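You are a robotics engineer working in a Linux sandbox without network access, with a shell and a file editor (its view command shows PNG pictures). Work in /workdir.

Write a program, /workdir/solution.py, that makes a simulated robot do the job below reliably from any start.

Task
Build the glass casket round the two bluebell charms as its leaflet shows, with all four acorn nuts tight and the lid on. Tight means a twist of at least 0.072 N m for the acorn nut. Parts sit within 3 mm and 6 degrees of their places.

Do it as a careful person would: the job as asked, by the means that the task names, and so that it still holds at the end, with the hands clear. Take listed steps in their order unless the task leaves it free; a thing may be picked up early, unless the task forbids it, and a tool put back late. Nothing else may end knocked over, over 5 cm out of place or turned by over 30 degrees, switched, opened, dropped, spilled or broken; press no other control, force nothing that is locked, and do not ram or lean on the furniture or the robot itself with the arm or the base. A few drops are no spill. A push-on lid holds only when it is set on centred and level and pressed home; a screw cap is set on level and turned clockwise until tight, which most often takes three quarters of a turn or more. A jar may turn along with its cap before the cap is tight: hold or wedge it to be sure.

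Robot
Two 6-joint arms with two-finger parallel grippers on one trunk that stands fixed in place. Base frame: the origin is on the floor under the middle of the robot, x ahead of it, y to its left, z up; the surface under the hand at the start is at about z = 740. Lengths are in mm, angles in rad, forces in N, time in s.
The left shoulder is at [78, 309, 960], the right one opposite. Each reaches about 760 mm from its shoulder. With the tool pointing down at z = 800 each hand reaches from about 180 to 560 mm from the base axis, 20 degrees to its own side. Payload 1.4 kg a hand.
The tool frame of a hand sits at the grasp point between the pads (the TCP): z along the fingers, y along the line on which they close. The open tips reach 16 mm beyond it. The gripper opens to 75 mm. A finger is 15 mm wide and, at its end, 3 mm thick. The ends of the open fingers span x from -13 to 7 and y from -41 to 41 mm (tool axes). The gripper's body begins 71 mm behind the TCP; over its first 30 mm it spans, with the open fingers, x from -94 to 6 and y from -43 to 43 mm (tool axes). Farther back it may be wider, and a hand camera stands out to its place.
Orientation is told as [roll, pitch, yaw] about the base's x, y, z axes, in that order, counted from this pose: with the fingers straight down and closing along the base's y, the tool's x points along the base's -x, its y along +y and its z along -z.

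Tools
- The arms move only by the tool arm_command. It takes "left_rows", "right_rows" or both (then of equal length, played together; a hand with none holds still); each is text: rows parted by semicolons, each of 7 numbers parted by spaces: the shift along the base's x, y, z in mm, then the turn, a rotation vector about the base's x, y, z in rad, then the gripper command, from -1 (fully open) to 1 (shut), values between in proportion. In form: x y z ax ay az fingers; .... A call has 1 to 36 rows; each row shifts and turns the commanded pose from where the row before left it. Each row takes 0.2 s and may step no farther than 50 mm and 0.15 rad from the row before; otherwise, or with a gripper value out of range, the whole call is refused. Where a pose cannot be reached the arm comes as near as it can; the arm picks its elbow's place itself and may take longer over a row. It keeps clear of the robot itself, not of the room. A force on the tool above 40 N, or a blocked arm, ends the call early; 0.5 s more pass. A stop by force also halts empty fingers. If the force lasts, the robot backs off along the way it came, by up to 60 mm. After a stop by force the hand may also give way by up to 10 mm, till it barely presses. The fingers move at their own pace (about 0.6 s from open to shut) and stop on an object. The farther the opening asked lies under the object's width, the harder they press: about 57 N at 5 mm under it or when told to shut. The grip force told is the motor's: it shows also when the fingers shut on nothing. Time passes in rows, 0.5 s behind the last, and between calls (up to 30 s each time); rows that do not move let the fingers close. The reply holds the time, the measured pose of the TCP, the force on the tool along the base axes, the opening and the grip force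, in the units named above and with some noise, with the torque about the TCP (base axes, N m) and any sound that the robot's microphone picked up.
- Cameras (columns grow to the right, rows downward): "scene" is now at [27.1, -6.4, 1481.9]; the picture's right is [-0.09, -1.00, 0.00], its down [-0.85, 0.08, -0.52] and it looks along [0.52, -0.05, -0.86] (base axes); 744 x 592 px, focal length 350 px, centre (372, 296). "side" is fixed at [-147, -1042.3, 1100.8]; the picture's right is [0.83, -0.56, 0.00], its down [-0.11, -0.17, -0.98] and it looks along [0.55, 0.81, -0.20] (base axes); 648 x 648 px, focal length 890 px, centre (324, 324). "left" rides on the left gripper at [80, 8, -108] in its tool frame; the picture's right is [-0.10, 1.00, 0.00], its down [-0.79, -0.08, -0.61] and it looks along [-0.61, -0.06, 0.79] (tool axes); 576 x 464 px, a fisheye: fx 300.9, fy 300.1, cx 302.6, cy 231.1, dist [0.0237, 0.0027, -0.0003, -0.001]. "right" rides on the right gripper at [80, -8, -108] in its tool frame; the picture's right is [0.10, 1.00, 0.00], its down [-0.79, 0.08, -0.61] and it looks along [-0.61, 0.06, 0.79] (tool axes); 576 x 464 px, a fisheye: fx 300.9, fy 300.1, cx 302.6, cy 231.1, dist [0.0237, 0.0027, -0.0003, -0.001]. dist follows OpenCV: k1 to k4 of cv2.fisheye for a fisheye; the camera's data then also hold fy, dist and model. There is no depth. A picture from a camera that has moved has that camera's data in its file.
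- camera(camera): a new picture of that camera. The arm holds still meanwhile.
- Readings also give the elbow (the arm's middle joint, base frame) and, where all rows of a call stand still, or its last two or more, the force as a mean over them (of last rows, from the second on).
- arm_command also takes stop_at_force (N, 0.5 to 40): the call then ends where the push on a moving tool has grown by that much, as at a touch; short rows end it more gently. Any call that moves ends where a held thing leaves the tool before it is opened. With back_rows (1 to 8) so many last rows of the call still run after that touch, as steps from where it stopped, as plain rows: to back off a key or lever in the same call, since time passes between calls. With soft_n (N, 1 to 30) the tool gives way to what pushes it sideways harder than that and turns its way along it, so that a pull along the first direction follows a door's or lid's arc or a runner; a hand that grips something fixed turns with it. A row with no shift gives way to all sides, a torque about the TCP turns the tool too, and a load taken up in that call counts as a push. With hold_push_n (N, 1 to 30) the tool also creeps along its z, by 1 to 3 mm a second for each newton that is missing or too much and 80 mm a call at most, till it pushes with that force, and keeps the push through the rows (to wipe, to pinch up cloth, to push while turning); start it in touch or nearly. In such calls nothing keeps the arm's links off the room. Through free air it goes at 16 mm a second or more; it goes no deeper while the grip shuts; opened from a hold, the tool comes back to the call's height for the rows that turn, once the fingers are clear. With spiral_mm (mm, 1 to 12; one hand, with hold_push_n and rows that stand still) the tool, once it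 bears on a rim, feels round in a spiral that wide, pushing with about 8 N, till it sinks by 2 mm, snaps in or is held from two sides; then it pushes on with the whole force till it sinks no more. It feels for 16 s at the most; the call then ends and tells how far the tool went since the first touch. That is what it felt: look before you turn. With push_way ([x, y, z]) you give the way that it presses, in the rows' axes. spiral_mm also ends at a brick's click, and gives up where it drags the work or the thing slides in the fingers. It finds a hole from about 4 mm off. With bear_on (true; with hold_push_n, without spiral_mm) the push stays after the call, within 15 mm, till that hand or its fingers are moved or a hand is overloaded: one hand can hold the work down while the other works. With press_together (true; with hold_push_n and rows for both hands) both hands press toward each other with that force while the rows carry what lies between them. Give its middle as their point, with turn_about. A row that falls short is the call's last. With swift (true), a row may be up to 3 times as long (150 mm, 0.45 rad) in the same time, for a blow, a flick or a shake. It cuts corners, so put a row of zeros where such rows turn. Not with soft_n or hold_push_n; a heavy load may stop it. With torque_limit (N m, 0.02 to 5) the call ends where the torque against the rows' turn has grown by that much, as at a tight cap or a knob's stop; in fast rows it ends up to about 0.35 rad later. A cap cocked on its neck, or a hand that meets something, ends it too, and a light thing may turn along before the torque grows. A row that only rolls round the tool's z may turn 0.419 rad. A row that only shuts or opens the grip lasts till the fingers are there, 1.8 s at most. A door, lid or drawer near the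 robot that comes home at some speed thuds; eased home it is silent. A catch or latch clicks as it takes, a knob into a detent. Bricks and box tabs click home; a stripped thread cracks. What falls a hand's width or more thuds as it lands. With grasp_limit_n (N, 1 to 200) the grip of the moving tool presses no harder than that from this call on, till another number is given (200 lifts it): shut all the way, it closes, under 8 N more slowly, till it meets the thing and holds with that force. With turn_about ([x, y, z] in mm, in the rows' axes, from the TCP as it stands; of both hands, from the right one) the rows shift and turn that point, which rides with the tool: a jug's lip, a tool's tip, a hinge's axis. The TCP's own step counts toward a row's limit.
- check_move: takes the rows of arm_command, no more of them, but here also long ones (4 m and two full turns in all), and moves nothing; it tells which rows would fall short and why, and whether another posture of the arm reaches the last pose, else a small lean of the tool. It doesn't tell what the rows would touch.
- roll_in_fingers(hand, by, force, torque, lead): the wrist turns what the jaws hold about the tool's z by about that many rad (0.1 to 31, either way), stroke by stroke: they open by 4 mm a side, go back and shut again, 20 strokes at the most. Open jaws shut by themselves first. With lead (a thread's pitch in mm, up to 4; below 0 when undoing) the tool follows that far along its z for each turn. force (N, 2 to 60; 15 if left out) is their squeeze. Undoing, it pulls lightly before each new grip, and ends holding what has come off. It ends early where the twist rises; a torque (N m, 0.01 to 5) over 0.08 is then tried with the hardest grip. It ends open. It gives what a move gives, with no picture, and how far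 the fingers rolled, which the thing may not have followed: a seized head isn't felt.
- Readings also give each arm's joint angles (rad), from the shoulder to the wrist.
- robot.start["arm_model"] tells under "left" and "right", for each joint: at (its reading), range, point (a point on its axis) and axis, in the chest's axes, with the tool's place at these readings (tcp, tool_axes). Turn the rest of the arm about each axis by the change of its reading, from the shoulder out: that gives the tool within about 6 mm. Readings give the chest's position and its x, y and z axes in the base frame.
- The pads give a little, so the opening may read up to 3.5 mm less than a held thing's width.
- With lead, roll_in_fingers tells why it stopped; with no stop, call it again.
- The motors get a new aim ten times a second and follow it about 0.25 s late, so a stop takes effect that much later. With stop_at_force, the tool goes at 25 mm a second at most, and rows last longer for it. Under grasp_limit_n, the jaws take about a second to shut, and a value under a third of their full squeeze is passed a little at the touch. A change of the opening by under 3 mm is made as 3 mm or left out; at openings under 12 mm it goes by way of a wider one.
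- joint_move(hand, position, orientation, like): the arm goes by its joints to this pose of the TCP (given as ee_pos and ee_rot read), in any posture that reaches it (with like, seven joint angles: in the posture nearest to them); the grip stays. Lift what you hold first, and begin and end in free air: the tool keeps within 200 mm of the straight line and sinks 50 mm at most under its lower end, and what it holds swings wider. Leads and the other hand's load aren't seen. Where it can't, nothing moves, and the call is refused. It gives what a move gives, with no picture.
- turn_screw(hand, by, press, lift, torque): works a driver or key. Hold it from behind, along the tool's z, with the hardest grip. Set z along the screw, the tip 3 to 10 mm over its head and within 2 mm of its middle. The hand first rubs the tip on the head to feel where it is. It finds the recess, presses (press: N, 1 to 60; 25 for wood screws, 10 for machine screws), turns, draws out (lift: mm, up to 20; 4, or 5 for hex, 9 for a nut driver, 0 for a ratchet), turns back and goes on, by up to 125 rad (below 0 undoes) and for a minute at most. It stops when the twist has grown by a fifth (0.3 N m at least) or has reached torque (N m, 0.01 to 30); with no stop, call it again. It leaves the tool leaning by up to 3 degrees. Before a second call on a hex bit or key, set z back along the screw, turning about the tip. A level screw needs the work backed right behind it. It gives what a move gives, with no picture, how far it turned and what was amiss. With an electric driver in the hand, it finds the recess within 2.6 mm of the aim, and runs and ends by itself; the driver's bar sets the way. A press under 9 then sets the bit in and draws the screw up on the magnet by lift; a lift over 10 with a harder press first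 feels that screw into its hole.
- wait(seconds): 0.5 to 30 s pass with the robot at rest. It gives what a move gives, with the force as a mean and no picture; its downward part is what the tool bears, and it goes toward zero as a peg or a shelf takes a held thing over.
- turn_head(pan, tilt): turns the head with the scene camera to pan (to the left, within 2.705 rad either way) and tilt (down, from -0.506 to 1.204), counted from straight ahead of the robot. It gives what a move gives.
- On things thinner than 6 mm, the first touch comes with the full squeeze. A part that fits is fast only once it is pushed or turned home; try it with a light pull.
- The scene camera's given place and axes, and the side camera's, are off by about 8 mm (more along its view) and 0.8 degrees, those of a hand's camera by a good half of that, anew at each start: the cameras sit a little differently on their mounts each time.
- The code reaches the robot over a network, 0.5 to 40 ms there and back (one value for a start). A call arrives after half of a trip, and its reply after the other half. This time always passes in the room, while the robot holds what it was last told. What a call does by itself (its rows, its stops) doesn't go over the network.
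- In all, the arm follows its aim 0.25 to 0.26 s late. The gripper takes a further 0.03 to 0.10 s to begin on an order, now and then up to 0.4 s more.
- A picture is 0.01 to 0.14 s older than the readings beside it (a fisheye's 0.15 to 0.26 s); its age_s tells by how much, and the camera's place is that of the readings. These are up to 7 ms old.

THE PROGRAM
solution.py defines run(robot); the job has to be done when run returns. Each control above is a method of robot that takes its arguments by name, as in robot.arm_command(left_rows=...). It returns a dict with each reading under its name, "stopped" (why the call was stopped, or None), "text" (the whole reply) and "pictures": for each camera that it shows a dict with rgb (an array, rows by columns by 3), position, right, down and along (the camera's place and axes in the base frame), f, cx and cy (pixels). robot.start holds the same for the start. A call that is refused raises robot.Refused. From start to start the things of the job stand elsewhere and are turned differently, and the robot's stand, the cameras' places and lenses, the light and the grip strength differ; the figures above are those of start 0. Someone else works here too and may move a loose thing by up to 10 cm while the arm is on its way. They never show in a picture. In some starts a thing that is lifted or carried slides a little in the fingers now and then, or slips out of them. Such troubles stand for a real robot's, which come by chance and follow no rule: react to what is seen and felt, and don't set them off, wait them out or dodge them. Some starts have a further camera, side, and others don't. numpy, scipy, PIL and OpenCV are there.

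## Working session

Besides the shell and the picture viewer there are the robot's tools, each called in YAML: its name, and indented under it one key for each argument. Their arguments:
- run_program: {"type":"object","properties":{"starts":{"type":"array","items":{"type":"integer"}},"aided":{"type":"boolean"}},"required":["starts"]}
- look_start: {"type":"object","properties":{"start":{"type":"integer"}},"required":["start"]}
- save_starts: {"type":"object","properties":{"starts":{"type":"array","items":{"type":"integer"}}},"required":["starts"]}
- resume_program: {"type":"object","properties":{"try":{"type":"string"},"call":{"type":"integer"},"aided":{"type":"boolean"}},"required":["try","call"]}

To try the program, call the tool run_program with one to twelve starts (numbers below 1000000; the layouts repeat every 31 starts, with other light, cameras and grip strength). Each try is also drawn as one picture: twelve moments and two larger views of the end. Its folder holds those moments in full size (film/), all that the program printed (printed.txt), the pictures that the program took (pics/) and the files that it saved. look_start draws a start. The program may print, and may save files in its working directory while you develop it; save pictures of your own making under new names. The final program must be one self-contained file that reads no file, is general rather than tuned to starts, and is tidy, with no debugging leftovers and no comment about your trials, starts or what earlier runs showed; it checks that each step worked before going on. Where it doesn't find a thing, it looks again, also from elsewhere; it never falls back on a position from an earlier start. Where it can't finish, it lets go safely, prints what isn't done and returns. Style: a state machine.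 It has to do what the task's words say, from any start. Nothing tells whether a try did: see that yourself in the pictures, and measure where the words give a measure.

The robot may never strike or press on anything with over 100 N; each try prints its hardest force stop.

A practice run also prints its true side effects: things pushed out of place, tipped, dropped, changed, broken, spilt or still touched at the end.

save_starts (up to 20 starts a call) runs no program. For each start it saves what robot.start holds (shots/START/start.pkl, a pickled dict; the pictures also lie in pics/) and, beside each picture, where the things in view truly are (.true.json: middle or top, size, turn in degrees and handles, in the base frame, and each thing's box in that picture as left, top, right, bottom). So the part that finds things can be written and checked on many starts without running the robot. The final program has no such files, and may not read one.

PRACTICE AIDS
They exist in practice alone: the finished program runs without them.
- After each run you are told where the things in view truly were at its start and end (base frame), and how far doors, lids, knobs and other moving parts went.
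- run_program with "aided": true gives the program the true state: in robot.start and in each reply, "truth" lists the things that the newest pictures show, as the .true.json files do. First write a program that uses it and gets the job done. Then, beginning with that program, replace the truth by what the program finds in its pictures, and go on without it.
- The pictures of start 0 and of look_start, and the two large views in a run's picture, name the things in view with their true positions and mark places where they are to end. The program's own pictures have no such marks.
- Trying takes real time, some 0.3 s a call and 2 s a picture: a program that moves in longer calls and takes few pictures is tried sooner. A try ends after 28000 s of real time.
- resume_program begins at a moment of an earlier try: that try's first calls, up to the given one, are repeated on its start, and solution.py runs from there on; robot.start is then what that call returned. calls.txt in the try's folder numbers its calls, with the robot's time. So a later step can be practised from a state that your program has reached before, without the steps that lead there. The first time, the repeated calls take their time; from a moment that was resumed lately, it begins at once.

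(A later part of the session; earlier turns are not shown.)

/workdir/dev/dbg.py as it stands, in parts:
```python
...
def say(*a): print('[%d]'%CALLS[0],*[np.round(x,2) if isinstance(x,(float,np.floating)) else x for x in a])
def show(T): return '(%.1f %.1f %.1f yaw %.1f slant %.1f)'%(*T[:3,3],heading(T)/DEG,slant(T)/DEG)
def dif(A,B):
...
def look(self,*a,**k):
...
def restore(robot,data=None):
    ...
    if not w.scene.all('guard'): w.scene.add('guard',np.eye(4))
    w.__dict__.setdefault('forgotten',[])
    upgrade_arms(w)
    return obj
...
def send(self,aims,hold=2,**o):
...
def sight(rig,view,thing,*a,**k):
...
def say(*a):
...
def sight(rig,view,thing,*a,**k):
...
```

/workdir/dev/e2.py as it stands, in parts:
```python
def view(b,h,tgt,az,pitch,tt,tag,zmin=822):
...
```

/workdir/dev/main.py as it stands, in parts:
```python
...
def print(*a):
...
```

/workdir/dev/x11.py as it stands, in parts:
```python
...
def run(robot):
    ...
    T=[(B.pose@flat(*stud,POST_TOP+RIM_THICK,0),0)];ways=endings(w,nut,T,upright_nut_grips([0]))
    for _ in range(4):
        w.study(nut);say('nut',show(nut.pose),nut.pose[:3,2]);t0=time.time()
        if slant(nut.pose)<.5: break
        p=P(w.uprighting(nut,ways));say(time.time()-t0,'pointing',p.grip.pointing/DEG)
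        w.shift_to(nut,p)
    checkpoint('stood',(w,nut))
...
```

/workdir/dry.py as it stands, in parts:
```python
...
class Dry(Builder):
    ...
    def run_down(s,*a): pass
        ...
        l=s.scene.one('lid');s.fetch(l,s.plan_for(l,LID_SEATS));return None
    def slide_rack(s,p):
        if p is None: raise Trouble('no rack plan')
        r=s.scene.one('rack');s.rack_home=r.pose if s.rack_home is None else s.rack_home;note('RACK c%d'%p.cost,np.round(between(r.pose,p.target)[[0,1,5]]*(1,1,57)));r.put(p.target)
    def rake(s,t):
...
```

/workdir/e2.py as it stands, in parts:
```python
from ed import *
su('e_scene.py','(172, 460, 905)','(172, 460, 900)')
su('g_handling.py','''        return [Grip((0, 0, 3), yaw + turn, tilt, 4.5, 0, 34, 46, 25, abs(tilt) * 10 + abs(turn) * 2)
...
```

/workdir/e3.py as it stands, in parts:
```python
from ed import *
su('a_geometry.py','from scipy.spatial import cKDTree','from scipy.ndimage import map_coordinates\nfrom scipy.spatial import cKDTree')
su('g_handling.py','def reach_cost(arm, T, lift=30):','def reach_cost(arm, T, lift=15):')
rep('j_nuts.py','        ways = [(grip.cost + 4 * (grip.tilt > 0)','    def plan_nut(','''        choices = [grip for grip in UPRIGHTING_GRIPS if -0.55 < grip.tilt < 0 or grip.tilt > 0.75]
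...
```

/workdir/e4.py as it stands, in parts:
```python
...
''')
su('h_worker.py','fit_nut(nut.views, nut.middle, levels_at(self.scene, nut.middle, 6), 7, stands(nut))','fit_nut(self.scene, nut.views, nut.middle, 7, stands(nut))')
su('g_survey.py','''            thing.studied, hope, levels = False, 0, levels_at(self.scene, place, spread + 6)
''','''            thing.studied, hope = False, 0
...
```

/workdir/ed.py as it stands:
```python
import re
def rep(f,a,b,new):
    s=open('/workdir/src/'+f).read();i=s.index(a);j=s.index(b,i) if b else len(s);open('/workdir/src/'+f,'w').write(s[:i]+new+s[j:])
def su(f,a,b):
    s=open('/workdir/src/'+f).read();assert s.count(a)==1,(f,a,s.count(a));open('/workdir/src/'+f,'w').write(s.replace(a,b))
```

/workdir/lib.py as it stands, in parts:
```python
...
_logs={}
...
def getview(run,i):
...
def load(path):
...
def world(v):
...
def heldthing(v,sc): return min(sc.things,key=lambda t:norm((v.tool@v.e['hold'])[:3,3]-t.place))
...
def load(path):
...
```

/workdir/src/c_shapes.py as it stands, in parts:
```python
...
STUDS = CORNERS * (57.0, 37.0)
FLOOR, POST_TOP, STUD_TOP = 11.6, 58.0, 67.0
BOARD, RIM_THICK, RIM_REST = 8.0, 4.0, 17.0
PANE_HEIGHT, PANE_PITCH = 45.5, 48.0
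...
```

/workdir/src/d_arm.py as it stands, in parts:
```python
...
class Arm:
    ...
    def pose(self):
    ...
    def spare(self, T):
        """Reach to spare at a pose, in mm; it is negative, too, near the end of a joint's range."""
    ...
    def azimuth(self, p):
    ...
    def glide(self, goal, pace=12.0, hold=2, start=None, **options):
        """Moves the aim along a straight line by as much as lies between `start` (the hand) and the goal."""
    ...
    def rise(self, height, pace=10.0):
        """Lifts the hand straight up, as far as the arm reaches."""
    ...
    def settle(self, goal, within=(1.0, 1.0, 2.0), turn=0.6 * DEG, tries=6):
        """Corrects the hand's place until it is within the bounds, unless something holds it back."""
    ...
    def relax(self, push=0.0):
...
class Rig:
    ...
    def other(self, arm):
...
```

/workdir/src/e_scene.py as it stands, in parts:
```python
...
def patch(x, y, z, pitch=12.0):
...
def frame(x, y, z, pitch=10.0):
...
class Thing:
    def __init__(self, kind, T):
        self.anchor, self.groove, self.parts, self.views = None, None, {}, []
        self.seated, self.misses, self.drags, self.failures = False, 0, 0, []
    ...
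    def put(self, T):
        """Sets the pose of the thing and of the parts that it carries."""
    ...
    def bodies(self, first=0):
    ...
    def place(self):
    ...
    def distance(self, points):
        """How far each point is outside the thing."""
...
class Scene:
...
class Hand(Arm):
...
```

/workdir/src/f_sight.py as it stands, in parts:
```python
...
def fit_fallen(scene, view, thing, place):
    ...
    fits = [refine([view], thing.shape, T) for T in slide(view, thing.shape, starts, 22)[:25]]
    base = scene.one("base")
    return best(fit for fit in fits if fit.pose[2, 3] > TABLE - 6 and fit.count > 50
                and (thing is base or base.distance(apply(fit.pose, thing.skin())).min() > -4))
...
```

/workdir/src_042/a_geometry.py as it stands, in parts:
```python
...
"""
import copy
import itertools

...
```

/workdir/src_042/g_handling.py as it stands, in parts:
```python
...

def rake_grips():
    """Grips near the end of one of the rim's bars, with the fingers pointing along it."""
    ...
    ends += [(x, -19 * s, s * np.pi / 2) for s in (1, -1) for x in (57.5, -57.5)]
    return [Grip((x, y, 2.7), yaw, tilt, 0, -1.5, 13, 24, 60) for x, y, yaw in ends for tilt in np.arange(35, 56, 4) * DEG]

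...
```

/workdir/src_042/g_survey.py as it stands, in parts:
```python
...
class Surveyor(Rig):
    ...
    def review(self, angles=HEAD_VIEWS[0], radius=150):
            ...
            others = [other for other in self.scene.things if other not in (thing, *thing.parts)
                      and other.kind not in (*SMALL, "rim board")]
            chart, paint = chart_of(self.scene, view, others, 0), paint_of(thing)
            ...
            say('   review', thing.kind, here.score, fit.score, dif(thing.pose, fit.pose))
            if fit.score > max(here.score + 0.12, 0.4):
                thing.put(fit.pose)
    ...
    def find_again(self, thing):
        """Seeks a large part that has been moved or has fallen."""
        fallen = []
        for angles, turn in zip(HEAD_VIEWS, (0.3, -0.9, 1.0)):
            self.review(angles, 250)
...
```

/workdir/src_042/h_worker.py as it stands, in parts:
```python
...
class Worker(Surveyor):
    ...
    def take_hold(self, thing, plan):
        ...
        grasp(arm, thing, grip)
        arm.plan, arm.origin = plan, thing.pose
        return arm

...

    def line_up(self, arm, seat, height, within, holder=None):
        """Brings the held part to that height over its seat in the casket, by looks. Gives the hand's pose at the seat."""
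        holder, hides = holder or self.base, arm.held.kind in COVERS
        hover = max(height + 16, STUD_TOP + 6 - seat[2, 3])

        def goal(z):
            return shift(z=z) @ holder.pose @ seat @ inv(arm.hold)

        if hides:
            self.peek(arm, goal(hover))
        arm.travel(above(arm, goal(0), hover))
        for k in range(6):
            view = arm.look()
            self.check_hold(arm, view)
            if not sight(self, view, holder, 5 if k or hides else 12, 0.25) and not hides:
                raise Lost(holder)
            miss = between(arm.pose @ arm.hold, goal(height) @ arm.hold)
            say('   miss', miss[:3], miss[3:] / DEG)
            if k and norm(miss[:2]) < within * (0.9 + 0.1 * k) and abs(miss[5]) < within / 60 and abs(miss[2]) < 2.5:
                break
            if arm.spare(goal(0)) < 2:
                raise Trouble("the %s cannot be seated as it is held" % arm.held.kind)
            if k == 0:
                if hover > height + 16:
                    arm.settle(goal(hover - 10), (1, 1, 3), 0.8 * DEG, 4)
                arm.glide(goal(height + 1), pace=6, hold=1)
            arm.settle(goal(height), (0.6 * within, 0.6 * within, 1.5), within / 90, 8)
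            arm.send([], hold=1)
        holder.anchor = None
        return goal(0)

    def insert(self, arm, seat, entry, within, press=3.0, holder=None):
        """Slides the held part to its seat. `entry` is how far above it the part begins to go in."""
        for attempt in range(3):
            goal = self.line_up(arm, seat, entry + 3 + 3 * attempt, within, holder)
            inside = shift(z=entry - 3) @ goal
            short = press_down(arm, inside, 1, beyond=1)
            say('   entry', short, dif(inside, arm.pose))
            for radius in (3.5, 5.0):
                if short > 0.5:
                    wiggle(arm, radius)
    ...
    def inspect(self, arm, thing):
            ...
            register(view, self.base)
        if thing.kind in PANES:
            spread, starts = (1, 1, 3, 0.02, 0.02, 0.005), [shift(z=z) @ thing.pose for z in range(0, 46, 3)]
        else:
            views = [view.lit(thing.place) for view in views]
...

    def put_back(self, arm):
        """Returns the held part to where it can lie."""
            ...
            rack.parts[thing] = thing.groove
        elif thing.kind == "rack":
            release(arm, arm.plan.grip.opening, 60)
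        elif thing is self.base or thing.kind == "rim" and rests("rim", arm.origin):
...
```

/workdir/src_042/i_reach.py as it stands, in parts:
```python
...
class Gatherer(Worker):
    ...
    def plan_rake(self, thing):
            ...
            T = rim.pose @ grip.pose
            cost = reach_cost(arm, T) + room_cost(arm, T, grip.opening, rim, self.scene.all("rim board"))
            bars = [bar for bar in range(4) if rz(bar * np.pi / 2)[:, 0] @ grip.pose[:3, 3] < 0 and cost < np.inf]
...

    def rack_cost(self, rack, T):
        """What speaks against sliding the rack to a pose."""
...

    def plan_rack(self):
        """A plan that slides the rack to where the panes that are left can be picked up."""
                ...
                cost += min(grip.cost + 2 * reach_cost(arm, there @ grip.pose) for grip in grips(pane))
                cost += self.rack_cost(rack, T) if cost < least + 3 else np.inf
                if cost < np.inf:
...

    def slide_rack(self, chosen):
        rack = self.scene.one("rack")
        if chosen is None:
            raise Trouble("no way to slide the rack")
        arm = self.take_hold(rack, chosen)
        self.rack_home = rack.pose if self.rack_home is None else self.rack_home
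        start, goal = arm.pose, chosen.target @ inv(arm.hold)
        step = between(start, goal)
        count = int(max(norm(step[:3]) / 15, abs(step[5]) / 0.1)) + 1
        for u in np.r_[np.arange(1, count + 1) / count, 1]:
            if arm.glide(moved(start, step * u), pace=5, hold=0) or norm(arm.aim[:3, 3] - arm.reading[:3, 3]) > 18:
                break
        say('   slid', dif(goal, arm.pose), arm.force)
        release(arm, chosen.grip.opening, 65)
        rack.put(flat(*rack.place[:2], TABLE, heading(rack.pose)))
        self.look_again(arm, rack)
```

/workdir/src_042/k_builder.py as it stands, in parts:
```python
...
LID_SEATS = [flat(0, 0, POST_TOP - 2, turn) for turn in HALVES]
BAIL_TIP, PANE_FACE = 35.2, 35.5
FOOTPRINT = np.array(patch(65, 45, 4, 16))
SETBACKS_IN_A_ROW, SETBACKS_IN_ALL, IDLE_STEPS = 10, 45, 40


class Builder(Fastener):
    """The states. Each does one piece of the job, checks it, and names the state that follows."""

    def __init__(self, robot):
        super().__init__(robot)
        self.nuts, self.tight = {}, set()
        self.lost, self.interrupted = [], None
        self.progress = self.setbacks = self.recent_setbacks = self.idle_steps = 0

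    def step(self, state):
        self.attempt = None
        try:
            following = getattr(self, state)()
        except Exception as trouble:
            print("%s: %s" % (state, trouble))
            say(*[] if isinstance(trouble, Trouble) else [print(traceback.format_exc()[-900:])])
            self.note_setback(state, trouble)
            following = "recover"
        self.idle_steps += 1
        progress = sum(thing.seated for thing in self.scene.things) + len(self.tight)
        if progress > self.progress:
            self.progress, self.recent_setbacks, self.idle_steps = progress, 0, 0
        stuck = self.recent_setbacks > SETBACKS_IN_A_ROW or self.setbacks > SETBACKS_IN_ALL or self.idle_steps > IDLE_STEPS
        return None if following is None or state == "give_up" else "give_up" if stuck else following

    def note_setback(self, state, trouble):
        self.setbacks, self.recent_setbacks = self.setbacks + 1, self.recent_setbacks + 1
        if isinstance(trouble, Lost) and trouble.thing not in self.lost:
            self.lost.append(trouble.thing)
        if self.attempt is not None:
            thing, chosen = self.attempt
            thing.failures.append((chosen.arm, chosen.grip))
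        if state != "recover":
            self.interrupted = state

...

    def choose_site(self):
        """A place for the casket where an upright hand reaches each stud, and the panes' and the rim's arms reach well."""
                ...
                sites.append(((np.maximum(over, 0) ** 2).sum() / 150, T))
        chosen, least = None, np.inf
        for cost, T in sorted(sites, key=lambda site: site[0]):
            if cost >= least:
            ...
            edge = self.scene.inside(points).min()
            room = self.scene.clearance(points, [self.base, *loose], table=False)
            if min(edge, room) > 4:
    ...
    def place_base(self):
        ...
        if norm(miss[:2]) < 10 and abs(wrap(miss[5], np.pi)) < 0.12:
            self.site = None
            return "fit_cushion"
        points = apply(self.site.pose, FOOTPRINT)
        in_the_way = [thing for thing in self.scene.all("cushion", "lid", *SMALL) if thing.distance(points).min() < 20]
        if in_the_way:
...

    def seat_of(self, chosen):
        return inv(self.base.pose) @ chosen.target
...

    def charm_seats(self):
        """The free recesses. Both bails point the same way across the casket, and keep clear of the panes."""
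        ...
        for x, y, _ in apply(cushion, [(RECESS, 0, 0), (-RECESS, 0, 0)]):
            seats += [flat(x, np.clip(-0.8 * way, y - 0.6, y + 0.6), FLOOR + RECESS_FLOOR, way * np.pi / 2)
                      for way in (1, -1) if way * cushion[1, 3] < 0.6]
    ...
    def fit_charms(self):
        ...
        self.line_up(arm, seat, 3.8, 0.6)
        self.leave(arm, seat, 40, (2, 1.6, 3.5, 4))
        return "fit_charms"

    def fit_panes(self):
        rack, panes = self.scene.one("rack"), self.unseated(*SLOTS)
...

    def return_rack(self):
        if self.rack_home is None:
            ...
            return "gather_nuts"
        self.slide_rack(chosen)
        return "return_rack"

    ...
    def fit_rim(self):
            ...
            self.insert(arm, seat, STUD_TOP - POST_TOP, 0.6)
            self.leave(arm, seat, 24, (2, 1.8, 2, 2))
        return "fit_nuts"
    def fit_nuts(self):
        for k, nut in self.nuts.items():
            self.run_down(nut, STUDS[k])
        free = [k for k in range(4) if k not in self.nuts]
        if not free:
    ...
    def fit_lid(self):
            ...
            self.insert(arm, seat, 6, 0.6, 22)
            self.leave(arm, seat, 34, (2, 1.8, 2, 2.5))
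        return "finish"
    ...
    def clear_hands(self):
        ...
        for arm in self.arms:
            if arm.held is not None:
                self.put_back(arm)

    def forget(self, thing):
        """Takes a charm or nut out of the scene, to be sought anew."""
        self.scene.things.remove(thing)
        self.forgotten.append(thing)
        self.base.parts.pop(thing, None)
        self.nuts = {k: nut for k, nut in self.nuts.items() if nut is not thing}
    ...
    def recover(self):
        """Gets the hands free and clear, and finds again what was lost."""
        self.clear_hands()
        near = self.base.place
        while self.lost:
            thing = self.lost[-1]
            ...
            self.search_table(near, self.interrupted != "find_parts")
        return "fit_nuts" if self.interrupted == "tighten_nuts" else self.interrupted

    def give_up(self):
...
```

```bash
cd /workdir && python3 - <<'EOF'
import pickle
from lib import *
d=pickle.load(open('/workdir/panes.pkl','rb'))
print(d[0][:3],list(d[0][3]))
print([x[:3] for x in d[:12]])
e=d[0][3]
for k in e:
    if k not in('things','truth','lens'): print(k,type(e[k]))
EOF
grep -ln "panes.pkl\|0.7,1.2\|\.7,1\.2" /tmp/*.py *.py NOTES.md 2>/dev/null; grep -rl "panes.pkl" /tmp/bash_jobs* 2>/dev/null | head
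```

```text
('042_start103', 324, 0) ['index', 'arm', 'q', 'slack', 'gap', 'pose', 'tool', 'mount', 'errors', 'lens', 'things', 'hold', 'truth']
[('042_start103', 324, 0), ('042_start103', 324, 1), ('042_start103', 324, 2), ('042_start103', 324, 3), ('042_start103', 324, 4), ('042_start103', 324, 5), ('042_start103', 324, 6), ('042_start103', 406, 0), ('042_start103', 406, 1), ('042_start103', 434, 0), ('042_start103', 434, 1), ('042_start103', 434, 2)]
index <class 'int'>
arm <class 'str'>
q <class 'numpy.ndarray'>
slack <class 'numpy.float64'>
gap <class 'float'>
pose <class 'numpy.ndarray'>
tool <class 'numpy.ndarray'>
mount <class 'numpy.ndarray'>
errors <class 'numpy.ndarray'>
hold <class 'numpy.ndarray'>
```

```bash
cd /workdir && cat > e1.py <<'EOF'
from ed import *
su('f_sight.py','''def fit_fallen(''','''def pane_offset(view, pane):
    """How far along its length a held pane is from its supposed pose, by the corners of the end that faces the camera."""
    end, offsets = np.sign(apply(inv(pane.pose), view.pose[:3, 3])[0]), np.arange(-4, 4.1, 0.2)

    def contrast(z, ways, distances):
        corners = np.array([[(end * pane.solids[0, 1, 0] + x, y, z) for y in (-0.6, 0, 0.6)] for x in offsets])
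        uv, colours = view.pixel(apply(pane.pose, corners)), []
        for way in ways:
            step = view.pixel(apply(pane.pose, corners + 0.3 * way)) - uv
            colours.append(np.mean([view.sample(uv + d * step / norm(step, axis=2, keepdims=True)) for d in distances], (0, 2)))
        return 1 - 40 / (norm(colours[0] - colours[1], axis=1) + 40)

    merit = contrast(PANE_HEIGHT, (np.array([-end, 0, 0]), -UP), (0.7, 1.2)) + 0.5 * contrast(0, (UP, -UP), (0.7, 1.5, 2.5))
    return 0.8 * offsets[np.argmax(merit * np.exp(-offsets ** 2 / 12.5))]


def fit_fallen(''')
EOF
python3 e1.py; cat > t5.py <<'EOF'
from lib import *
import lib,collections
d=pickle.load(open('panes.pkl','rb'));G=collections.defaultdict(list)
for run,c,k,e in d:
    lib._logs[run]={e['index']:e};v=getview(run,e['index']);sc=world(v);h=heldthing(v,sc);b=sc.one('base')
    h.pose=v.tool@e['hold']
    tb=[x for x in e['truth'] if x['name']=='casket base'];tp=[x for x in e['truth'] if x['name']==h.kind and x['centre'][2]>800]
    err=(((np.array(tp[0]['centre'])-tb[0]['centre'])-(h.middle-(b.place+(0,0,33.5))))@h.pose[:3,:3])[0] if tb and tp else np.nan
    G[run,c].append((k,err,pane_offset(v,h),h.kind))
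R=[]
for key,g in G.items():
    t=np.nanmean([x[1] for x in g[1:]]) if len(g)>1 else np.nan
    R.append((t,g[0][2]));print(key,g[0][3],round(t,1),np.round([x[2] for x in g],1))
R=np.array(R);R=R[~np.isnan(R[:,0])];print(len(R),'rms before',np.sqrt((R[:,0]**2).mean()),'after',np.sqrt(((R[:,0]-R[:,1])**2).mean()),abs(R[:,0]).max(),abs(R[:,0]-R[:,1]).max())
EOF
python3 t5.py 2>&1 | tail -70
```

```text
('042_start103', 324) long pane 9.1 [1.3 1.3 1.3 1.3 1.3 1.3 1.3]
('042_start103', 406) long pane 1.1 [1.  1.1]
('042_start103', 434) short pane -1.1 [-1.  -1.  -1.3]
('042_start103', 478) short pane -0.5 [-0.3 -0.3 -0.3 -0.6]
('042_start103', 528) long pane 5.0 [-0.5 -0.8 -0.2  0.3  0.2  0.3  0.   1.3  0.3  1.9  1.9  1.9  1.6  1.1  1.1  1.3  1.3]
('042_start103', 745) long pane 6.9 [ 1.   0.2  0.   0.  -0.2 -0.3 -0.8 -0.8 -0.8 -0.2 -0.2 -0.2 -0.6  0.  -0.2 -0.3 -0.3 -0.3 -0.3 -0.3 -0.3 -0.3 -0.5 -0.3 -0.3 -0.3  1.1  1.3  1.3  1.3  1.3  1.3  1.3
  1.3]
('042_start103', 1133) long pane 0.5 [0.  0.5]
('042_start105', 308) long pane 0.3 [0.3 0.3 0.5]
('042_start105', 354) long pane -0.7 [-1.4 -1.4]
('042_start105', 398) short pane 1.2 [0.8 0.8 0.8 0.8 0.8 0.8]
('042_start105', 466) short pane 0.3 [0.3 0.3 0.5 0.3]
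('042_start105', 539) long pane 0.1 [0.3 0.5 0.2 0.3 0.2]
('042_start105', 601) long pane -0.7 [0.2 0.2 0.2 0.2 0.2 0.2]
('042_start108', 238) long pane -0.3 [-0.3 -0.3]
('042_start108', 268) short pane -0.7 [-0.8 -1. ]
('042_start108', 307) short pane -0.6 [ 0.   0.2 -0.8]
('042_start108', 351) long pane 0.5 [0.  0.3 0.3]
('042_start109', 226) long pane -0.4 [-0.3 -0.3 -0.5]
('042_start109', 268) short pane -0.4 [-0.3 -0.5 -0.3 -0.3]
('042_start109', 326) short pane -0.3 [ 0.   0.   0.   0.   0.  -0.2]
('042_start109', 398) long pane 0.8 [0.3 0.6 0.5]
('042_start110', 304) long pane -0.1 [ 0.   0.  -0.3]
('042_start110', 355) short pane -0.4 [ 0.  -0.2  0.   0.   0.  -0.2]
('042_start110', 422) short pane 0.3 [-0.3 -0.3 -0.5]
('042_start110', 471) long pane 0.3 [0.3 0.3 0.3 0.3 0.5]
('042_start112', 283) long pane 0.3 [0.2 0.2 0.  0. ]
('042_start112', 336) long pane -0.9 [-0.3 -0.3 -0.3 -0.2 -0.5]
('042_start112', 391) short pane -0.9 [-0.8 -0.6]
('042_start112', 428) short pane -0.8 [-0.8 -0.8 -0.8]
('042_start113', 227) long pane -0.1 [0.6 0.8]
('042_start113', 266) short pane -0.8 [-0.3 -0.3]
('042_start113', 302) short pane -1.0 [-0.8 -1.  -1. ]
('042_start113', 357) long pane -0.0 [-0.3 -0.3 -0.3]
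('042_start115', 332) short pane -1.1 [-1.6 -1.9 -1.6]
('042_start115', 378) long pane -0.3 [-1.  -1.3]
('042_start115', 421) short pane -2.1 [-1.1 -0.6 -1.1 -0.6]
('042_start115', 478) long pane -1.1 [-1.3 -1.3 -1.3 -1.1 -1.1 -1.3]
('042_start118', 356) long pane 0.6 [0.2 0.2 0.2 0.2]
('042_start118', 406) short pane 0.2 [0.8 0.6]
('042_start118', 465) long pane 0.8 [ 1.4 -0.2 -0.3]
('042_start118', 501) short pane 0.0 [-0.6 -0.5]
('042_start119', 357) long pane 1.4 [0.8 1. ]
('042_start119', 395) short pane 0.4 [0.2 0. ]
('042_start119', 428) short pane 0.3 [-1.1 -1.1 -1.1]
('042_start119', 495) long pane -0.2 [-0.2 -0.2  0.   0. ]
('042_start120', 427) long pane 0.5 [0.5 0.2 0.2]
('042_start120', 468) short pane -0.7 [-0.3 -0.3 -0.3 -0.2]
('042_start120', 518) short pane 0.4 [0.2 0.2]
('042_start120', 567) long pane 1.4 [0.5 0.5 0.5]
('042_start94', 387) long pane 0.2 [0.3 0.3]
('042_start94', 419) long pane 1.6 [1.4 0.5 0.5 0.8 0.5 0.5]
('042_start94', 480) short pane 0.1 [0.5 0.5]
('042_start94', 521) short pane -0.4 [0. 0.]
('042_start94', 571) long pane -0.9 [-0.5 -0.6 -0.6 -0.6]
('042_start94', 624) long pane -1.0 [-0.2 -0.2]
55 rms before 1.8331322937586865 after 1.5891295655038584 9.118335403509457 7.838335403509453
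```

```bash
cd /workdir && cat > e1.py <<'EOF'
from ed import *
rep('h_worker.py','    def line_up(','    def put_back(','''    def line_up(self, arm, seat, height, within, holder=None):
        """Brings the held part to that height over its seat in the casket, by looks. Gives the hand's pose at the seat."""
        holder, hides, clear = holder or self.base, arm.held.kind in COVERS, STUD_TOP + 3 - seat[2, 3]
        hover = max(height + 16, clear + 3)

        def goal(z):
            return shift(z=z) @ holder.pose @ seat @ inv(arm.hold)

        if hides:
            self.peek(arm, goal(hover))
        arm.travel(above(arm, goal(0), hover))
        for k in range(6):
            view = arm.look()
            self.check_hold(arm, view)
            if k == 0 and arm.held.kind in PANES:
                say('   offset', pane_offset(view, arm.held))
                arm.hold = arm.hold @ shift(pane_offset(view, arm.held))
            if not sight(self, view, holder, 5 if k or hides else 12, 0.25) and not hides:
                raise Lost(holder)
            miss = between(arm.pose @ arm.hold, goal(height) @ arm.hold)
            say('   miss', miss[:3], miss[3:] / DEG)
            if k and norm(miss[:2]) < within * (0.9 + 0.1 * k) and abs(miss[5]) < within / 60 and abs(miss[2]) < 2.5:
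                break
            if arm.spare(goal(0)) < 2:
                raise Trouble("the %s cannot be seated as it is held" % arm.held.kind)
            if k == 0:
                if height < clear - 3:
                    arm.settle(goal(clear + 1), (within, within, 2.5), 0.8 * DEG, 5)
                arm.glide(goal(height + 1), pace=6, hold=1)
            arm.settle(goal(height), (0.6 * within, 0.6 * within, 1.5), within / 90, 8)
            if arm.push > 10 and arm.pose[2, 3] > goal(height + 2)[2, 3]:
                # It bears on something, so it hangs lower in the fingers than it seemed to.
                height = arm.pose[2, 3] - goal(0)[2, 3] + 3
                say('   bears', height)
                arm.rise(5, 4)
            arm.send([], hold=1)
        holder.anchor = None
        return goal(0)

    def insert(self, arm, seat, entry, within, press=3.0, holder=None):
        """Slides the held part to its seat. `entry` is how far above it the part begins to go in."""
        for attempt in range(3):
            goal = self.line_up(arm, seat, entry + 3 + 3 * attempt, within, holder)
            inside = shift(z=entry - 3) @ goal
            short = press_down(arm, inside, 1, beyond=1)
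            say('   entry', short, dif(inside, arm.pose))
            for radius in (3.5, 5.0):
                if short > 0.5:
                    wiggle(arm, radius)
                    short = press_down(arm, inside, 2, beyond=1, follow=False)
                    say('   wiggle', short, dif(inside, arm.pose))
            if short <= 0.5:
                short = press_down(arm, goal, press)
                say('   end', short, dif(goal, arm.pose))
                if short < np.clip(entry / 3.5, 2, 4):
                    return arm.relax(9)
            arm.rise(entry + 14 + goal[2, 3] - arm.pose[2, 3], 6)
        raise Trouble("the %s does not go to its seat" % arm.held.kind)

    def inspect(self, arm, thing):
        """From above a part in the casket, and then from the side, looks how it sits. Gives its pose in the casket."""
        arm.send([], hold=1)
        views, roll = [], wrap(heading(arm.pose @ pose(DOWN)) - arm.azimuth(thing.place))
        for turn in (None, roll - 1.3 * np.sign(roll), roll / 2, -roll / 2):
            if turn is not None:
                arm.travel(arm.viewpoint(thing.middle, turn, distance=70))
            view = arm.look()
            if sight(self, view, self.base, 12, 0.25) or sight(self, view, self.base, within=60):
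                views.append(view)
            if len(views) == 2:
                break
        if not views:
            raise Lost(self.base)
        for view in views if thing.kind != "rim" else ():
            register(view, self.base)
        if thing.kind in PANES:
            spread, starts = (1, 1, 3, 0.02, 0.02, 0.005), [shift(z=z) @ thing.pose for z in range(0, 46, 3)]
        else:
            views = [view.lit(thing.place) for view in views]
            spread, starts = (3, 3, 2, 0.05, 0.05, 0.08), [thing.pose] + slide(views[0], thing.shape, [thing.pose], 16, True)
        fits = [refine(views, thing.shape, T, spread, 6) for T in starts]
        fit = best(fits) if best(fits).score > fits[0].score + 0.03 else fits[0]
        say('   inspect', thing.kind, fit.score, fit.count, dif(self.base.parts[thing], inv(self.base.pose) @ fit.pose))
        if fit.score < 0.18:
            del self.base.parts[thing]
            raise Lost(thing)
        return inv(self.base.pose) @ fit.pose

    def let_go(self, arm):
        """Lowers what the hand holds until it bears on something, and opens the hand."""
        drop = next((z for z in range(0, 300, 2) if arm.room(shift(z=-z) @ arm.pose) < 0), 0)
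        press_down(arm, shift(z=-drop) @ arm.pose, 0)
        release(arm, arm.plan.grip.opening, 60)

''')
su('h_worker.py','''        elif thing.kind == "rack":
            release(''','''        elif arm.sliding:
            release(''')
su('h_worker.py','''        arm.plan, arm.origin = plan, thing.pose
''','''        arm.plan, arm.origin, arm.sliding = plan, thing.pose, False
''')
su('h_worker.py','''        if thing.kind in PANES:
            rack = self.scene.one("rack")
            self.insert(''','''        if thing.kind in PANES:
            rack = self.scene.one("rack")
            self.insert(''')
# ---- sliding, for rack and casket
rep('i_reach.py','    def rack_cost(','    def plan_rack(','''    def slide_cost(self, thing, T, ignore=()):
        """What speaks against sliding the rack or the casket to a pose."""
        step, footprint = between(thing.pose, T), np.array(frame(*thing.solids[0, 1, :2], 4, 16))
        way, ignore = [moved(thing.pose, step * u) for u in np.linspace(0, 1, 7)[1:]], [thing, *thing.parts, *ignore]
        now = self.scene.clearance(apply(thing.pose, footprint), ignore, table=False)
        room = self.scene.clearance(np.vstack([apply(A, footprint) for A in way]), ignore, table=False)
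        if room < min(4, now - 1) or self.scene.inside([T[:3, 3]])[0] < 55:
            return np.inf
        return max(15 - room, 0) / 3 + max(-self.scene.inside(apply(T, footprint)).min(), 0) / 8

''')
s=open('src/i_reach.py').read().replace('self.rack_cost(','self.slide_cost(');open('src/i_reach.py','w').write(s)
rep('i_reach.py','    def slide_rack(',None,'''    def slide_rack(self, chosen):
        rack = self.scene.one("rack")
        self.rack_home = rack.pose if self.rack_home is None else self.rack_home
        self.drag(rack, chosen)

    def drag(self, thing, chosen):
        """Slides the rack or the casket over the table."""
        if chosen is None:
            raise Trouble("no way to slide the " + thing.kind)
        arm = self.take_hold(thing, chosen)
        start, goal, arm.sliding = arm.pose, chosen.target @ inv(arm.hold), True
        step = between(start, goal)
        count = int(max(norm(step[:3]) / 15, abs(step[5]) / 0.1)) + 1
        for u in np.r_[np.arange(1, count + 1) / count, 1]:
            if arm.glide(moved(start, step * u), pace=5, hold=0) or norm(arm.aim[:3, 3] - arm.reading[:3, 3]) > 18:
                break
        say('   slid', dif(goal, arm.pose), arm.force)
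        release(arm, chosen.grip.opening, 65)
        thing.put(flat(*thing.place[:2], TABLE, heading(thing.pose)))
        self.look_again(arm, thing)
''')
su('g_handling.py','''def rake_grips():''','''def casket_grips():
    """Grips on the middle of a bar of the seated rim, to slide the casket by."""
    bars = [(0, y, 0) for y in (37.5, -37.5)] + [(x, 0, np.pi / 2) for x in (57.5, -57.5)]
    return [Grip((x, y, POST_TOP + 2), along + yaw, tilt, 4, 0, 13, 24, 40, abs(tilt) * 10)
            for x, y, along in bars for yaw in HALVES for tilt in TILTS if abs(tilt) < (0.2 if x else 0.45)]


def rake_grips():''')
EOF
python3 e1.py; grep -n "rack_home" src/*.py
```

```text
src/i_reach.py:15:    rack_home = None
src/i_reach.py:149:    def plan_rack_home(self):
src/i_reach.py:151:        step = between(self.rack_home, rack.pose)
src/i_reach.py:152:        targets = [moved(self.rack_home, step * (*[min(left / norm(step[:3]), 1)] * 3, 0, 0, 0)) for left in (0, 12, 24, 34)]
src/i_reach.py:157:        self.rack_home = rack.pose if self.rack_home is None else self.rack_home
src/k_builder.py:182:        if self.rack_home is None:
src/k_builder.py:184:        away = between(self.rack_home, self.scene.one("rack").pose)
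src/k_builder.py:185:        chosen = self.plan_rack_home() if norm(away[:2]) > 38 or abs(away[5]) > 22 * DEG else None
```

```bash
cd /workdir && cat > e1.py <<'EOF'
from ed import *
rep('i_reach.py','    def slide_rack(','    def drag(','')
su('i_reach.py','''        start, goal, arm.sliding = arm.pose''','''        if thing.kind == "rack" and self.rack_home is None:
            self.rack_home = thing.pose
        start, goal, arm.sliding = arm.pose''')
su('h_worker.py','arm.plan, arm.origin, arm.sliding = plan, thing.pose, False','arm.plan, arm.origin, arm.sliding, arm.returns = plan, thing.pose, False, 0')
su('a_geometry.py','import copy\n','import contextlib\nimport copy\n')
rep('k_builder.py','BAIL_TIP, PANE_FACE','    def note_setback(','''BAIL_TIP, PANE_FACE = 35.2, 35.5
FOOTPRINT = np.array(patch(65, 45, 4, 16))
SITE_MARKS = np.c_[np.vstack([STUDS, (0, 37), (0, -37), (57, 0), (-57, 0)]), np.zeros(8)]
# How far from its seat a part may be seen: mm across, mm up, degrees of tilt and of turn. A pane's seat is felt rather than seen.
BOUNDS = {"cushion": (1.8, 1.5, 2, 2.5), "charm": (2, 1.6, 3.5, 4), "long pane": (4, 8, 6, 6), "short pane": (4, 8, 6, 6),
          "rim": (2.5, 3, 2.5, 2), "lid": (2, 1.8, 2, 2.5)}
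SETBACKS_IN_A_ROW, SETBACKS_IN_ALL, IDLE_STEPS = 10, 45, 130


class Builder(Fastener):
    """The states. Each does one piece of the job, checks it, and names the state that follows."""

    def __init__(self, robot):
        super().__init__(robot)
        self.nuts, self.tight = {}, set()
        self.lost, self.doubtful, self.interrupted = [], [], None
        self.usual_cost = np.inf
        self.progress = self.setbacks = self.recent_setbacks = self.idle_steps = self.comebacks = 0

    def step(self, state):
        self.attempt = None
        try:
            following = getattr(self, state)()
        except Exception as trouble:
            print("%s: %s" % (state, trouble))
            say(*[] if isinstance(trouble, Trouble) else [print(traceback.format_exc()[-900:])])
            self.note_setback(state, trouble)
            following = "recover"
        self.idle_steps += 1
        progress = sum(thing.seated for thing in self.scene.things) + len(self.tight)
        if progress > self.progress:
            self.progress, self.recent_setbacks, self.idle_steps = progress, 0, 0
        if following is None or state == "give_up":
            return None
        if self.recent_setbacks > SETBACKS_IN_A_ROW or self.setbacks > SETBACKS_IN_ALL or self.idle_steps > IDLE_STEPS:
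            return "give_up"
        return "bring_back" if following in ("fit_charms", "fit_panes", "fit_nuts", "tighten_nuts") and self.astray() else following

''')
rep('k_builder.py','    def choose_site(','        chosen, least = None, np.inf\n        for cost, T in sorted(sites','''    def site_cost(self, T):
        """What speaks against a pose of the casket: each stud needs an upright hand, and both arms must get at it."""
        points = apply(T, SITE_MARKS)[:, :2]
        studs = np.min([norm(points[:4] - shoulder(side)[:2], axis=1) for side in (1, -1)], axis=0)
        if studs.max() > 462:
            return np.inf
        pane_arm, rim_arm = (self.nearest_arm(self.scene.one(kind).place) for kind in ("rack", "rim"))
        slots = norm(points[4:] - shoulder(pane_arm.side)[:2], axis=1)
        over = np.r_[studs - 415, (slots - 450) * 0.6, (rim_arm.distance(T[:3, 3]) - 470) * 0.6, (290 - points[:4, 0]) * 1.5]
        return (np.maximum(over, 0) ** 2).sum() / 150 + (T[1, 3] / 25) ** 2

    def choose_site(self):
        loose, rack = self.unseated("cushion", "lid", *SMALL), self.scene.one("rack")
        sites = [flat(x, y, TABLE, yaw) for x, y, yaw in itertools.product(range(280, 471, 10), range(-160, 161, 10), np.arange(12) * np.pi / 12)]
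''')
su('k_builder.py','for cost, T in sorted(sites, key=lambda site: site[0]):','for cost, T in sorted(((self.site_cost(T), T) for T in sites), key=lambda site: site[0]):')
su('k_builder.py','[self.base, *loose], table=False)','[self.base, *self.base.parts, *loose], table=False)')
su('k_builder.py','''            self.site = None
            return "fit_cushion"''','''            self.site, self.usual_cost = None, self.site_cost(self.base.pose)
            return "fit_cushion"''')
su('k_builder.py','''[thing for thing in self.scene.all("cushion", "lid", *SMALL) if thing.distance(points).min() < 20]''','''[thing for thing in self.unseated("cushion", "lid", *SMALL) if self.carrier(thing) is None and thing.distance(points).min() < 20]''')
rep('k_builder.py','    def seat_of(','    def charm_seats(','''    def astray(self):
        """Whether the casket has been moved to a much worse place, and is in a state to be carried or slid."""
        movable = not self.unseated("rim") or not any(part.kind in PANES for part in self.base.parts)
        return movable and self.comebacks < 4 and len(self.tight) < 4 and self.site_cost(self.base.pose) > self.usual_cost + 8

    def bring_back(self):
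        self.comebacks += 1
        if self.unseated("rim"):
            return "place_base"
        loose, now = self.unseated("lid", "nut"), self.site_cost(self.base.pose)
        steps = np.array(list(itertools.product(range(-120, 121, 15), range(-150, 151, 15), [0], [0], [0], np.arange(-45, 46, 15) * DEG)))
        costs = [self.site_cost(moved(self.base.pose, step)) + norm(step[:2]) / 50 + 3 * abs(step[5]) for step in steps]
        targets = [(moved(self.base.pose, steps[i]), costs[i]) for i in np.argsort(costs)[:120] if costs[i] < now - 3]
        chosen = plan(self, self.base, [(T, cost + min(self.slide_cost(self.base, T), self.slide_cost(self.base, T, loose) + 6))
                                        for T, cost in targets], casket_grips())
        if chosen is not None:
            self.site, others = Thing("base", chosen.target), set(self.scene.things)
            for thing in loose:
                if self.slide_cost(self.base, chosen.target, others - {thing}) == np.inf:
                    self.put_aside(thing)
            self.site = None
            self.drag(self.base, chosen)
        return "fit_nuts"

    def seat_of(self, chosen):
        return inv(self.base.pose) @ chosen.target

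    def leave(self, arm, seat, opening):
        """Lets go of a part in the casket, and looks at it."""
        thing = arm.held
        self.base.parts[thing] = thing.seat = seat
        self.doubtful.append(thing)
        release(arm, opening, 50)
        self.base.put(self.base.pose)
        self.judge(arm, thing)

    def judge(self, arm, thing):
        """A part counts as seated if it is seen within its bounds, which widen a little with each miss."""
        thing.seated = False
        found = self.inspect(arm, thing)
        self.doubtful.remove(thing)
        miss, misses = between(thing.seat, found), min(thing.misses, 2)
        offsets = np.array([norm(miss[:2]), miss[2], norm(miss[3:5]) / DEG, abs(miss[5]) / DEG])
        thing.seated = (offsets < np.array(BOUNDS[thing.kind]) * (1 + 0.2 * misses)).all()
        if thing.kind == "charm":
            thing.seated &= abs(apply(found, (BAIL_TIP, 0, 0))[1]) < PANE_FACE + 0.5 + 0.3 * misses
        if not thing.seated or thing.kind in ("cushion", "charm"):
            self.base.parts[thing] = found
            self.base.put(self.base.pose)
        if not thing.seated:
            thing.misses += 1
            raise Trouble("the %s is not in its place" % thing.kind)

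    def check_parts(self):
        """After a setback, looks at the parts in the casket that have not been seen to sit well since."""
        self.doubtful = [thing for thing in self.doubtful if thing in self.base.parts]
        for thing in list(self.doubtful):
            arm = self.nearest_arm(thing.place)
            arm.grip = -1.0
            arm.travel(arm.viewpoint(thing.middle, 0.65, distance=70))
            self.judge(arm, thing)
        return "fit_cushion"

    def fit_cushion(self):
        for cushion in self.unseated("cushion"):
            chosen = self.plan_for(cushion, CUSHION_SEATS)
            seat, arm = self.seat_of(chosen), self.fetch(cushion, chosen)
            self.line_up(arm, seat, 3.5, 0.6)
            self.leave(arm, seat, 66)
        return "fit_charms"

''')
su('k_builder.py','np.clip(-0.8 * way, y - 0.6, y + 0.6)','np.clip(-0.7 * way, y - 0.45, y + 0.45)')
su('k_builder.py','self.leave(arm, seat, 40, (2, 1.6, 3.5, 4))','self.leave(arm, seat, 40)')
su('k_builder.py','self.leave(arm, seat, 24, (2, 1.8, 2, 2))','self.leave(arm, seat, 24)')
su('k_builder.py','self.leave(arm, seat, 34, (2, 1.8, 2, 2.5))','self.leave(arm, seat, 34)')
rep('k_builder.py','    def fit_panes(','    def return_rack(','''    def free_slots(self, kind):
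        taken = [self.base.parts[pane][:3, 3] for pane in self.scene.all(kind) if pane.seated]
        return [slot for slot in SLOTS[kind] if all(norm(slot[:3, 3] - place) > 5 for place in taken)]

    def faces_bails(self, slot):
        return any(slot[1, 3] * seat[1, 0] > 30 for part, seat in self.base.parts.items() if part.kind == "charm")

    def fit_panes(self):
        """The pane next to the bails goes in first, before anything can jolt a charm into its way."""
        rack, panes = self.scene.one("rack"), self.unseated(*SLOTS)
        if not panes:
            return "return_rack"
        plans = [(plan(self, pane, [(self.base.pose @ slot @ pose(rz(turn)), 0) for turn in HALVES], end_cost=seating_cost), pane, slot)
                 for pane in [pane for pane in panes if pane in self.base.parts] or panes for slot in self.free_slots(pane.kind)]
        chosen, pane, _ = min(plans, key=lambda entry: np.inf if entry[0] is None else entry[0].cost - 15 * self.faces_bails(entry[2]))
        if chosen is None or chosen.cost > 30 and pane in rack.parts:
            sliding = self.plan_rack() if pane in rack.parts else None
            if sliding is not None or chosen is None:
                self.drag(rack, sliding)
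                return "fit_panes"
        seat, arm = self.seat_of(chosen), self.fetch(pane, chosen)
        self.insert(arm, seat, POST_TOP - FLOOR, 0.5)
        self.leave(arm, seat, 12)
        return "fit_panes"

''')
su('k_builder.py','''        self.slide_rack(chosen)
        return "return_rack"''','''        self.drag(self.scene.one("rack"), chosen)
        return "return_rack"''')
su('k_builder.py','''            self.run_down(nut, STUDS[k])
''','''            if nut not in self.tight:
                self.run_down(nut, STUDS[k])
''')
su('k_builder.py','''            if arm.held is not None:
                self.put_back(arm)
''','''            if arm.held is not None:
                arm.returns += 1
                if arm.returns < 3:
                    self.put_back(arm)
                else:
                    self.lost.append(arm.held)
                    self.let_go(arm)
''')
su('k_builder.py','''        return "fit_nuts" if self.interrupted == "tighten_nuts" else self.interrupted
''','''        if self.interrupted == "fit_panes" and any(map(self.faces_bails, self.free_slots("long pane"))):
            for charm in set(self.scene.all("charm")) - set(self.doubtful):
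                charm.misses = 2
                self.doubtful.append(charm)
        return self.interrupted if self.interrupted in ("survey", "find_parts", "place_base", "finish") else "check_parts"
''')
su('k_builder.py','''        self.clear_hands()
        return self.finish()
''','''        for _ in range(4):
            with contextlib.suppress(Trouble):
                self.clear_hands()
                return self.finish()
''')
su('e_scene.py',"self.anchor, self.groove, self.parts, self.views = None, None, {}, []","self.anchor, self.groove, self.seat, self.parts, self.views = None, None, None, {}, []")
# ---- F
su('g_survey.py','''                      and other.kind not in (*SMALL, "rim board")]''','''                      and other.kind not in SMALL and (other.kind, thing.kind) != ("rim board", "rim")]''')
su('g_survey.py','if fit.score > max(here.score + 0.12, 0.4):','if here.score < 0.5 and fit.score > max(here.score + 0.12, 0.4):')
rep('g_survey.py','        fallen = []\n',None,'''        fits = []
        for angles, turn in zip(HEAD_VIEWS, (0.3, -0.9, 1.0)):
            self.review(angles, 250)
            view = self.look_at(thing.place + 15 * UP, turn, 130)
            apart = view if thing is self.base else view.without(*self.base.bodies())
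            if thing.kind in ("base", "rack") and (sight(self, apart, thing, 25) or sight(self, apart, thing, within=110, turn=np.pi / 2)):
                return
            fits.append(fit_anyhow(self.scene, view, thing, thing.place))
            say('   anyhow', thing.kind, fits[-1].score, fits[-1].pose is not None and show(fits[-1].pose))
            if best(fits).score > 0.5 - 0.08 * len(fits):
                thing.put(best(fits).pose)
                thing.anchor = None
                if rests(thing.kind, thing.pose):
                    thing.put(flat(*thing.place[:2], rest_level(thing.pose), heading(thing.pose)))
                    sight(self, apart, thing)
                return
        raise Lost(thing, "is not found")
''')
su('f_sight.py','def fit_fallen(','def fit_anyhow(')
su('f_sight.py','''    base = scene.one("base")
    return best(fit for fit in fits if fit.pose[2, 3]''','''    for level in (TABLE, TABLE + RIM_REST)[:1 + (thing.kind == "rim")]:
        start = chart.locate(paint_of(thing), flat(*place[:2], level, 0), 110, np.pi / 2).pose
        fits.append(fit_standing(view, thing.shape, start, 14)[0])
    base = scene.one("base")
    return best(fit for fit in fits if fit.pose is not None and fit.pose[2, 3]''')
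# ---- G
su('g_handling.py','''    return [Grip((x, y, 2.7), yaw, tilt, 0, -1.5, 13, 24, 60) for x, y, yaw in ends for tilt in np.arange(35, 56, 4) * DEG]''','''    return [Grip((x, y, 2.7), yaw, tilt, 0, -1.5, 13, 24, 60, 15 * (abs(x) > 50)) for x, y, yaw in ends for tilt in np.arange(35, 56, 4) * DEG]''')
su('i_reach.py','''cost = reach_cost(arm, T) + room_cost(arm, T, grip.opening, rim, self.scene.all("rim board"))''','''cost = grip.cost + failure_cost(arm, grip, rim) + reach_cost(arm, T)
            cost += room_cost(arm, T, grip.opening, rim, self.scene.all("rim board"))''')
su('../dev/dbg.py',"    w.__dict__.setdefault('forgotten',[])\n","    w.__dict__.setdefault('forgotten',[]);w.__dict__.setdefault('doubtful',[]);w.__dict__.setdefault('comebacks',0);w.__dict__.setdefault('usual_cost',4)\n    for t in w.scene.things: t.__dict__.setdefault('seat',w.base.parts.get(t))\n")
s=open('dry.py').read().replace("def slide_rack(s,p):","def drag(s,r,p):").replace("r=s.scene.one('rack');s.rack_home=r.pose if s.rack_home is None else s.rack_home;","s.rack_home=r.pose if s.rack_home is None and r.kind=='rack' else s.rack_home;");open('dry.py','w').write(s)
EOF
python3 e1.py; python3 build.py dbg QUIET=True MAXSET=8 main; python3 lint.py; cat layouts.py; python3 ev.py 042_start120 | head -50
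```

```text
unused behind in hide
unused a in turned
unused at in edges
unused trials in refine
unused i in genexpr
unused xx in edge_maps
unused xy in edge_maps
unused yy in edge_maps
unused across in edge_maps
unused sight in search
unused root in gripper_solids
unused thick in gripper_points
unused axes in limb
unused q0 in swing_aims
unused anchor in _solve
unused level in ways_to
unused inward in ways_to
unused step in climb
unused step in contrast
unused x in contrast
unused tilts in fit_anyhow
unused uv in bail_merit
unused normal in bail_merit
unused T in fit_charm
unused free in fit_nut
unused floor in grips
unused gain in search_table
unused pads in check_hold
unused spread in inspect
unused step in slide_cost
unused inward in plan_rack
unused step in plan_rack_home
unused ways in uprighting
unused choices in laying_ready
unused axis in start_nut
unused points in plan_steadying
undefined traceback in step
unused points in place_base
unused now in bring_back
unused x in charm_seats
unused y in charm_seats
unused taken in charm_seats
unused taken in free_slots
set()
from sv import *
import builtins
def say(*a): pass
import lib; lib.say=say
def truth_layout(s):
    seen={}
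    for f in sorted(glob.glob(f'/workdir/shots/{s}/pics/*.true.json')):
        for t in json.load(open(f))['things']: seen[(t['name'],tuple(t['centre']))]=t
    return list(seen.values())
def make(s):
    t=truth_layout(s);sc=true_things(t)
    st=pickle.load(open(f'/workdir/shots/{s}/start.pkl','rb'));v=View(st['pictures']['scene'])
    f=lay_out(v)
    both=[k for k in('base','cushion','lid','rim') if f.all(k) and sc.all(k) and norm(f.one(k).place-sc.one(k).place)<40]
    ch=rigid_match(np.array([f.one(k).place for k in both]),np.array([sc.one(k).place for k in both])) if len(both)>1 else np.eye(4)
    out=[(x.kind,x.pose) for x in sc.things]+[(x.kind,ch@x.pose) for x in f.all('leaflet','wall','bead board')]+[('slab',np.eye(4))]
    return out,apply(ch,np.c_[f.outline,0*f.outline[:,0]])[:,:2].astype(np.float32),len(both)
class FakeRobot:
    def __init__(s): s.start=pickle.load(open('/workdir/shots/0/start.pkl','rb'))
_L={}
def layout(s,cls=None):
    if not _L: _L.update(pickle.load(open('/workdir/layouts.pkl','rb')))
    w=(cls or Worker)(FakeRobot());things,w.scene.outline,_=_L[s]
    for k,T in things:
        if k=='charm': T=T@shift(-9)*1.0
        if k=='nut' and slant(T)>.5:
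            m=apply(T,(0,0,7));T=lying(m,np.arctan2(T[1,2],T[0,2]),740+8*(m[2]>751))
        w.scene.add(k,T.copy())
    w.scene.add('guard',np.eye(4))
    R=w.scene.one('rack');R.parts={p:inv(R.pose)@p.pose for p in w.scene.all('long pane','short pane')}
    return w
if __name__=='__main__':
    from multiprocessing import Pool
    r=dict(enumerate(Pool(8).map(make,range(31))));pickle.dump(r,open('/workdir/layouts.pkl','wb'))
    for s,(th,o,n) in r.items():
        ks=[k for k,_ in th];print(s,n,'L',ks.count('leaflet'),'B',ks.count('bead board'),'n',ks.count('nut'),'c',ks.count('charm'),'p',sum('pane' in k for k in ks),end=' | ')
73 site (370.0 10.0 740.0 yaw 90.0 slant 0.0) 7.64
170 fit_charms: the charm is not in its place
225 STOP arm_command stopped in row 5 (right hand): the held thing left the tool; the commanded pose is now the measured one
226 fit_charms: the rim slipped out of the fingers
239 sight right rim False (0.00 0.00 0.00 | 0.00 0.00 0.00) 9 9
239 fit_charms: the rim is not where it was
251 sight right rim True (30.24 8.12 1.89 | 0.00 0.00 0.15) 9 10
253 sight right rim False (0.00 0.00 0.00 | 0.00 0.00 0.00) 10 10
253 fit_charms: the rim is not where it was
265 sight right rim True (30.42 7.92 1.09 | 0.00 0.00 0.16) 11 12
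267 sight right rim False (0.00 0.00 0.00 | 0.00 0.00 0.00) 12 12
267 fit_charms: the rim is not where it was
279 sight right rim True (28.93 8.14 0.01 | 0.00 0.00 0.12) 13 14
281 sight right rim False (0.00 0.00 0.00 | 0.00 0.00 0.00) 14 14
281 fit_charms: the rim is not where it was
286 sight right rim False (0.00 0.00 0.00 | 0.00 0.00 0.00) None None
286 sight right rim False (0.00 0.00 0.00 | 0.00 0.00 0.00) None None
301 STOP arm_command stopped in row 8 (right hand): the held thing left the tool; the commanded pose is now the measured one
302 fit_charms: the rim slipped out of the fingers
308 sight right rim False (0.00 0.00 0.00 | 0.00 0.00 0.00) None None
308 sight right rim False (0.00 0.00 0.00 | 0.00 0.00 0.00) None None
429 sight left rack True (4.50 4.40 0.17 | 0.00 0.00 0.23) None 17
628 sight right rim False (0.00 0.00 0.00 | 0.00 0.00 0.00) None None
628 fit_rim: the rim is not where it was
633 sight right rim False (0.00 0.00 0.00 | 0.00 0.00 0.00) None None
633 sight right rim False (0.00 0.00 0.00 | 0.00 0.00 0.00) None None
987 fit_nuts: the nut is not where it was
987 END recover setbacks 9 tight 0 seated 10
```

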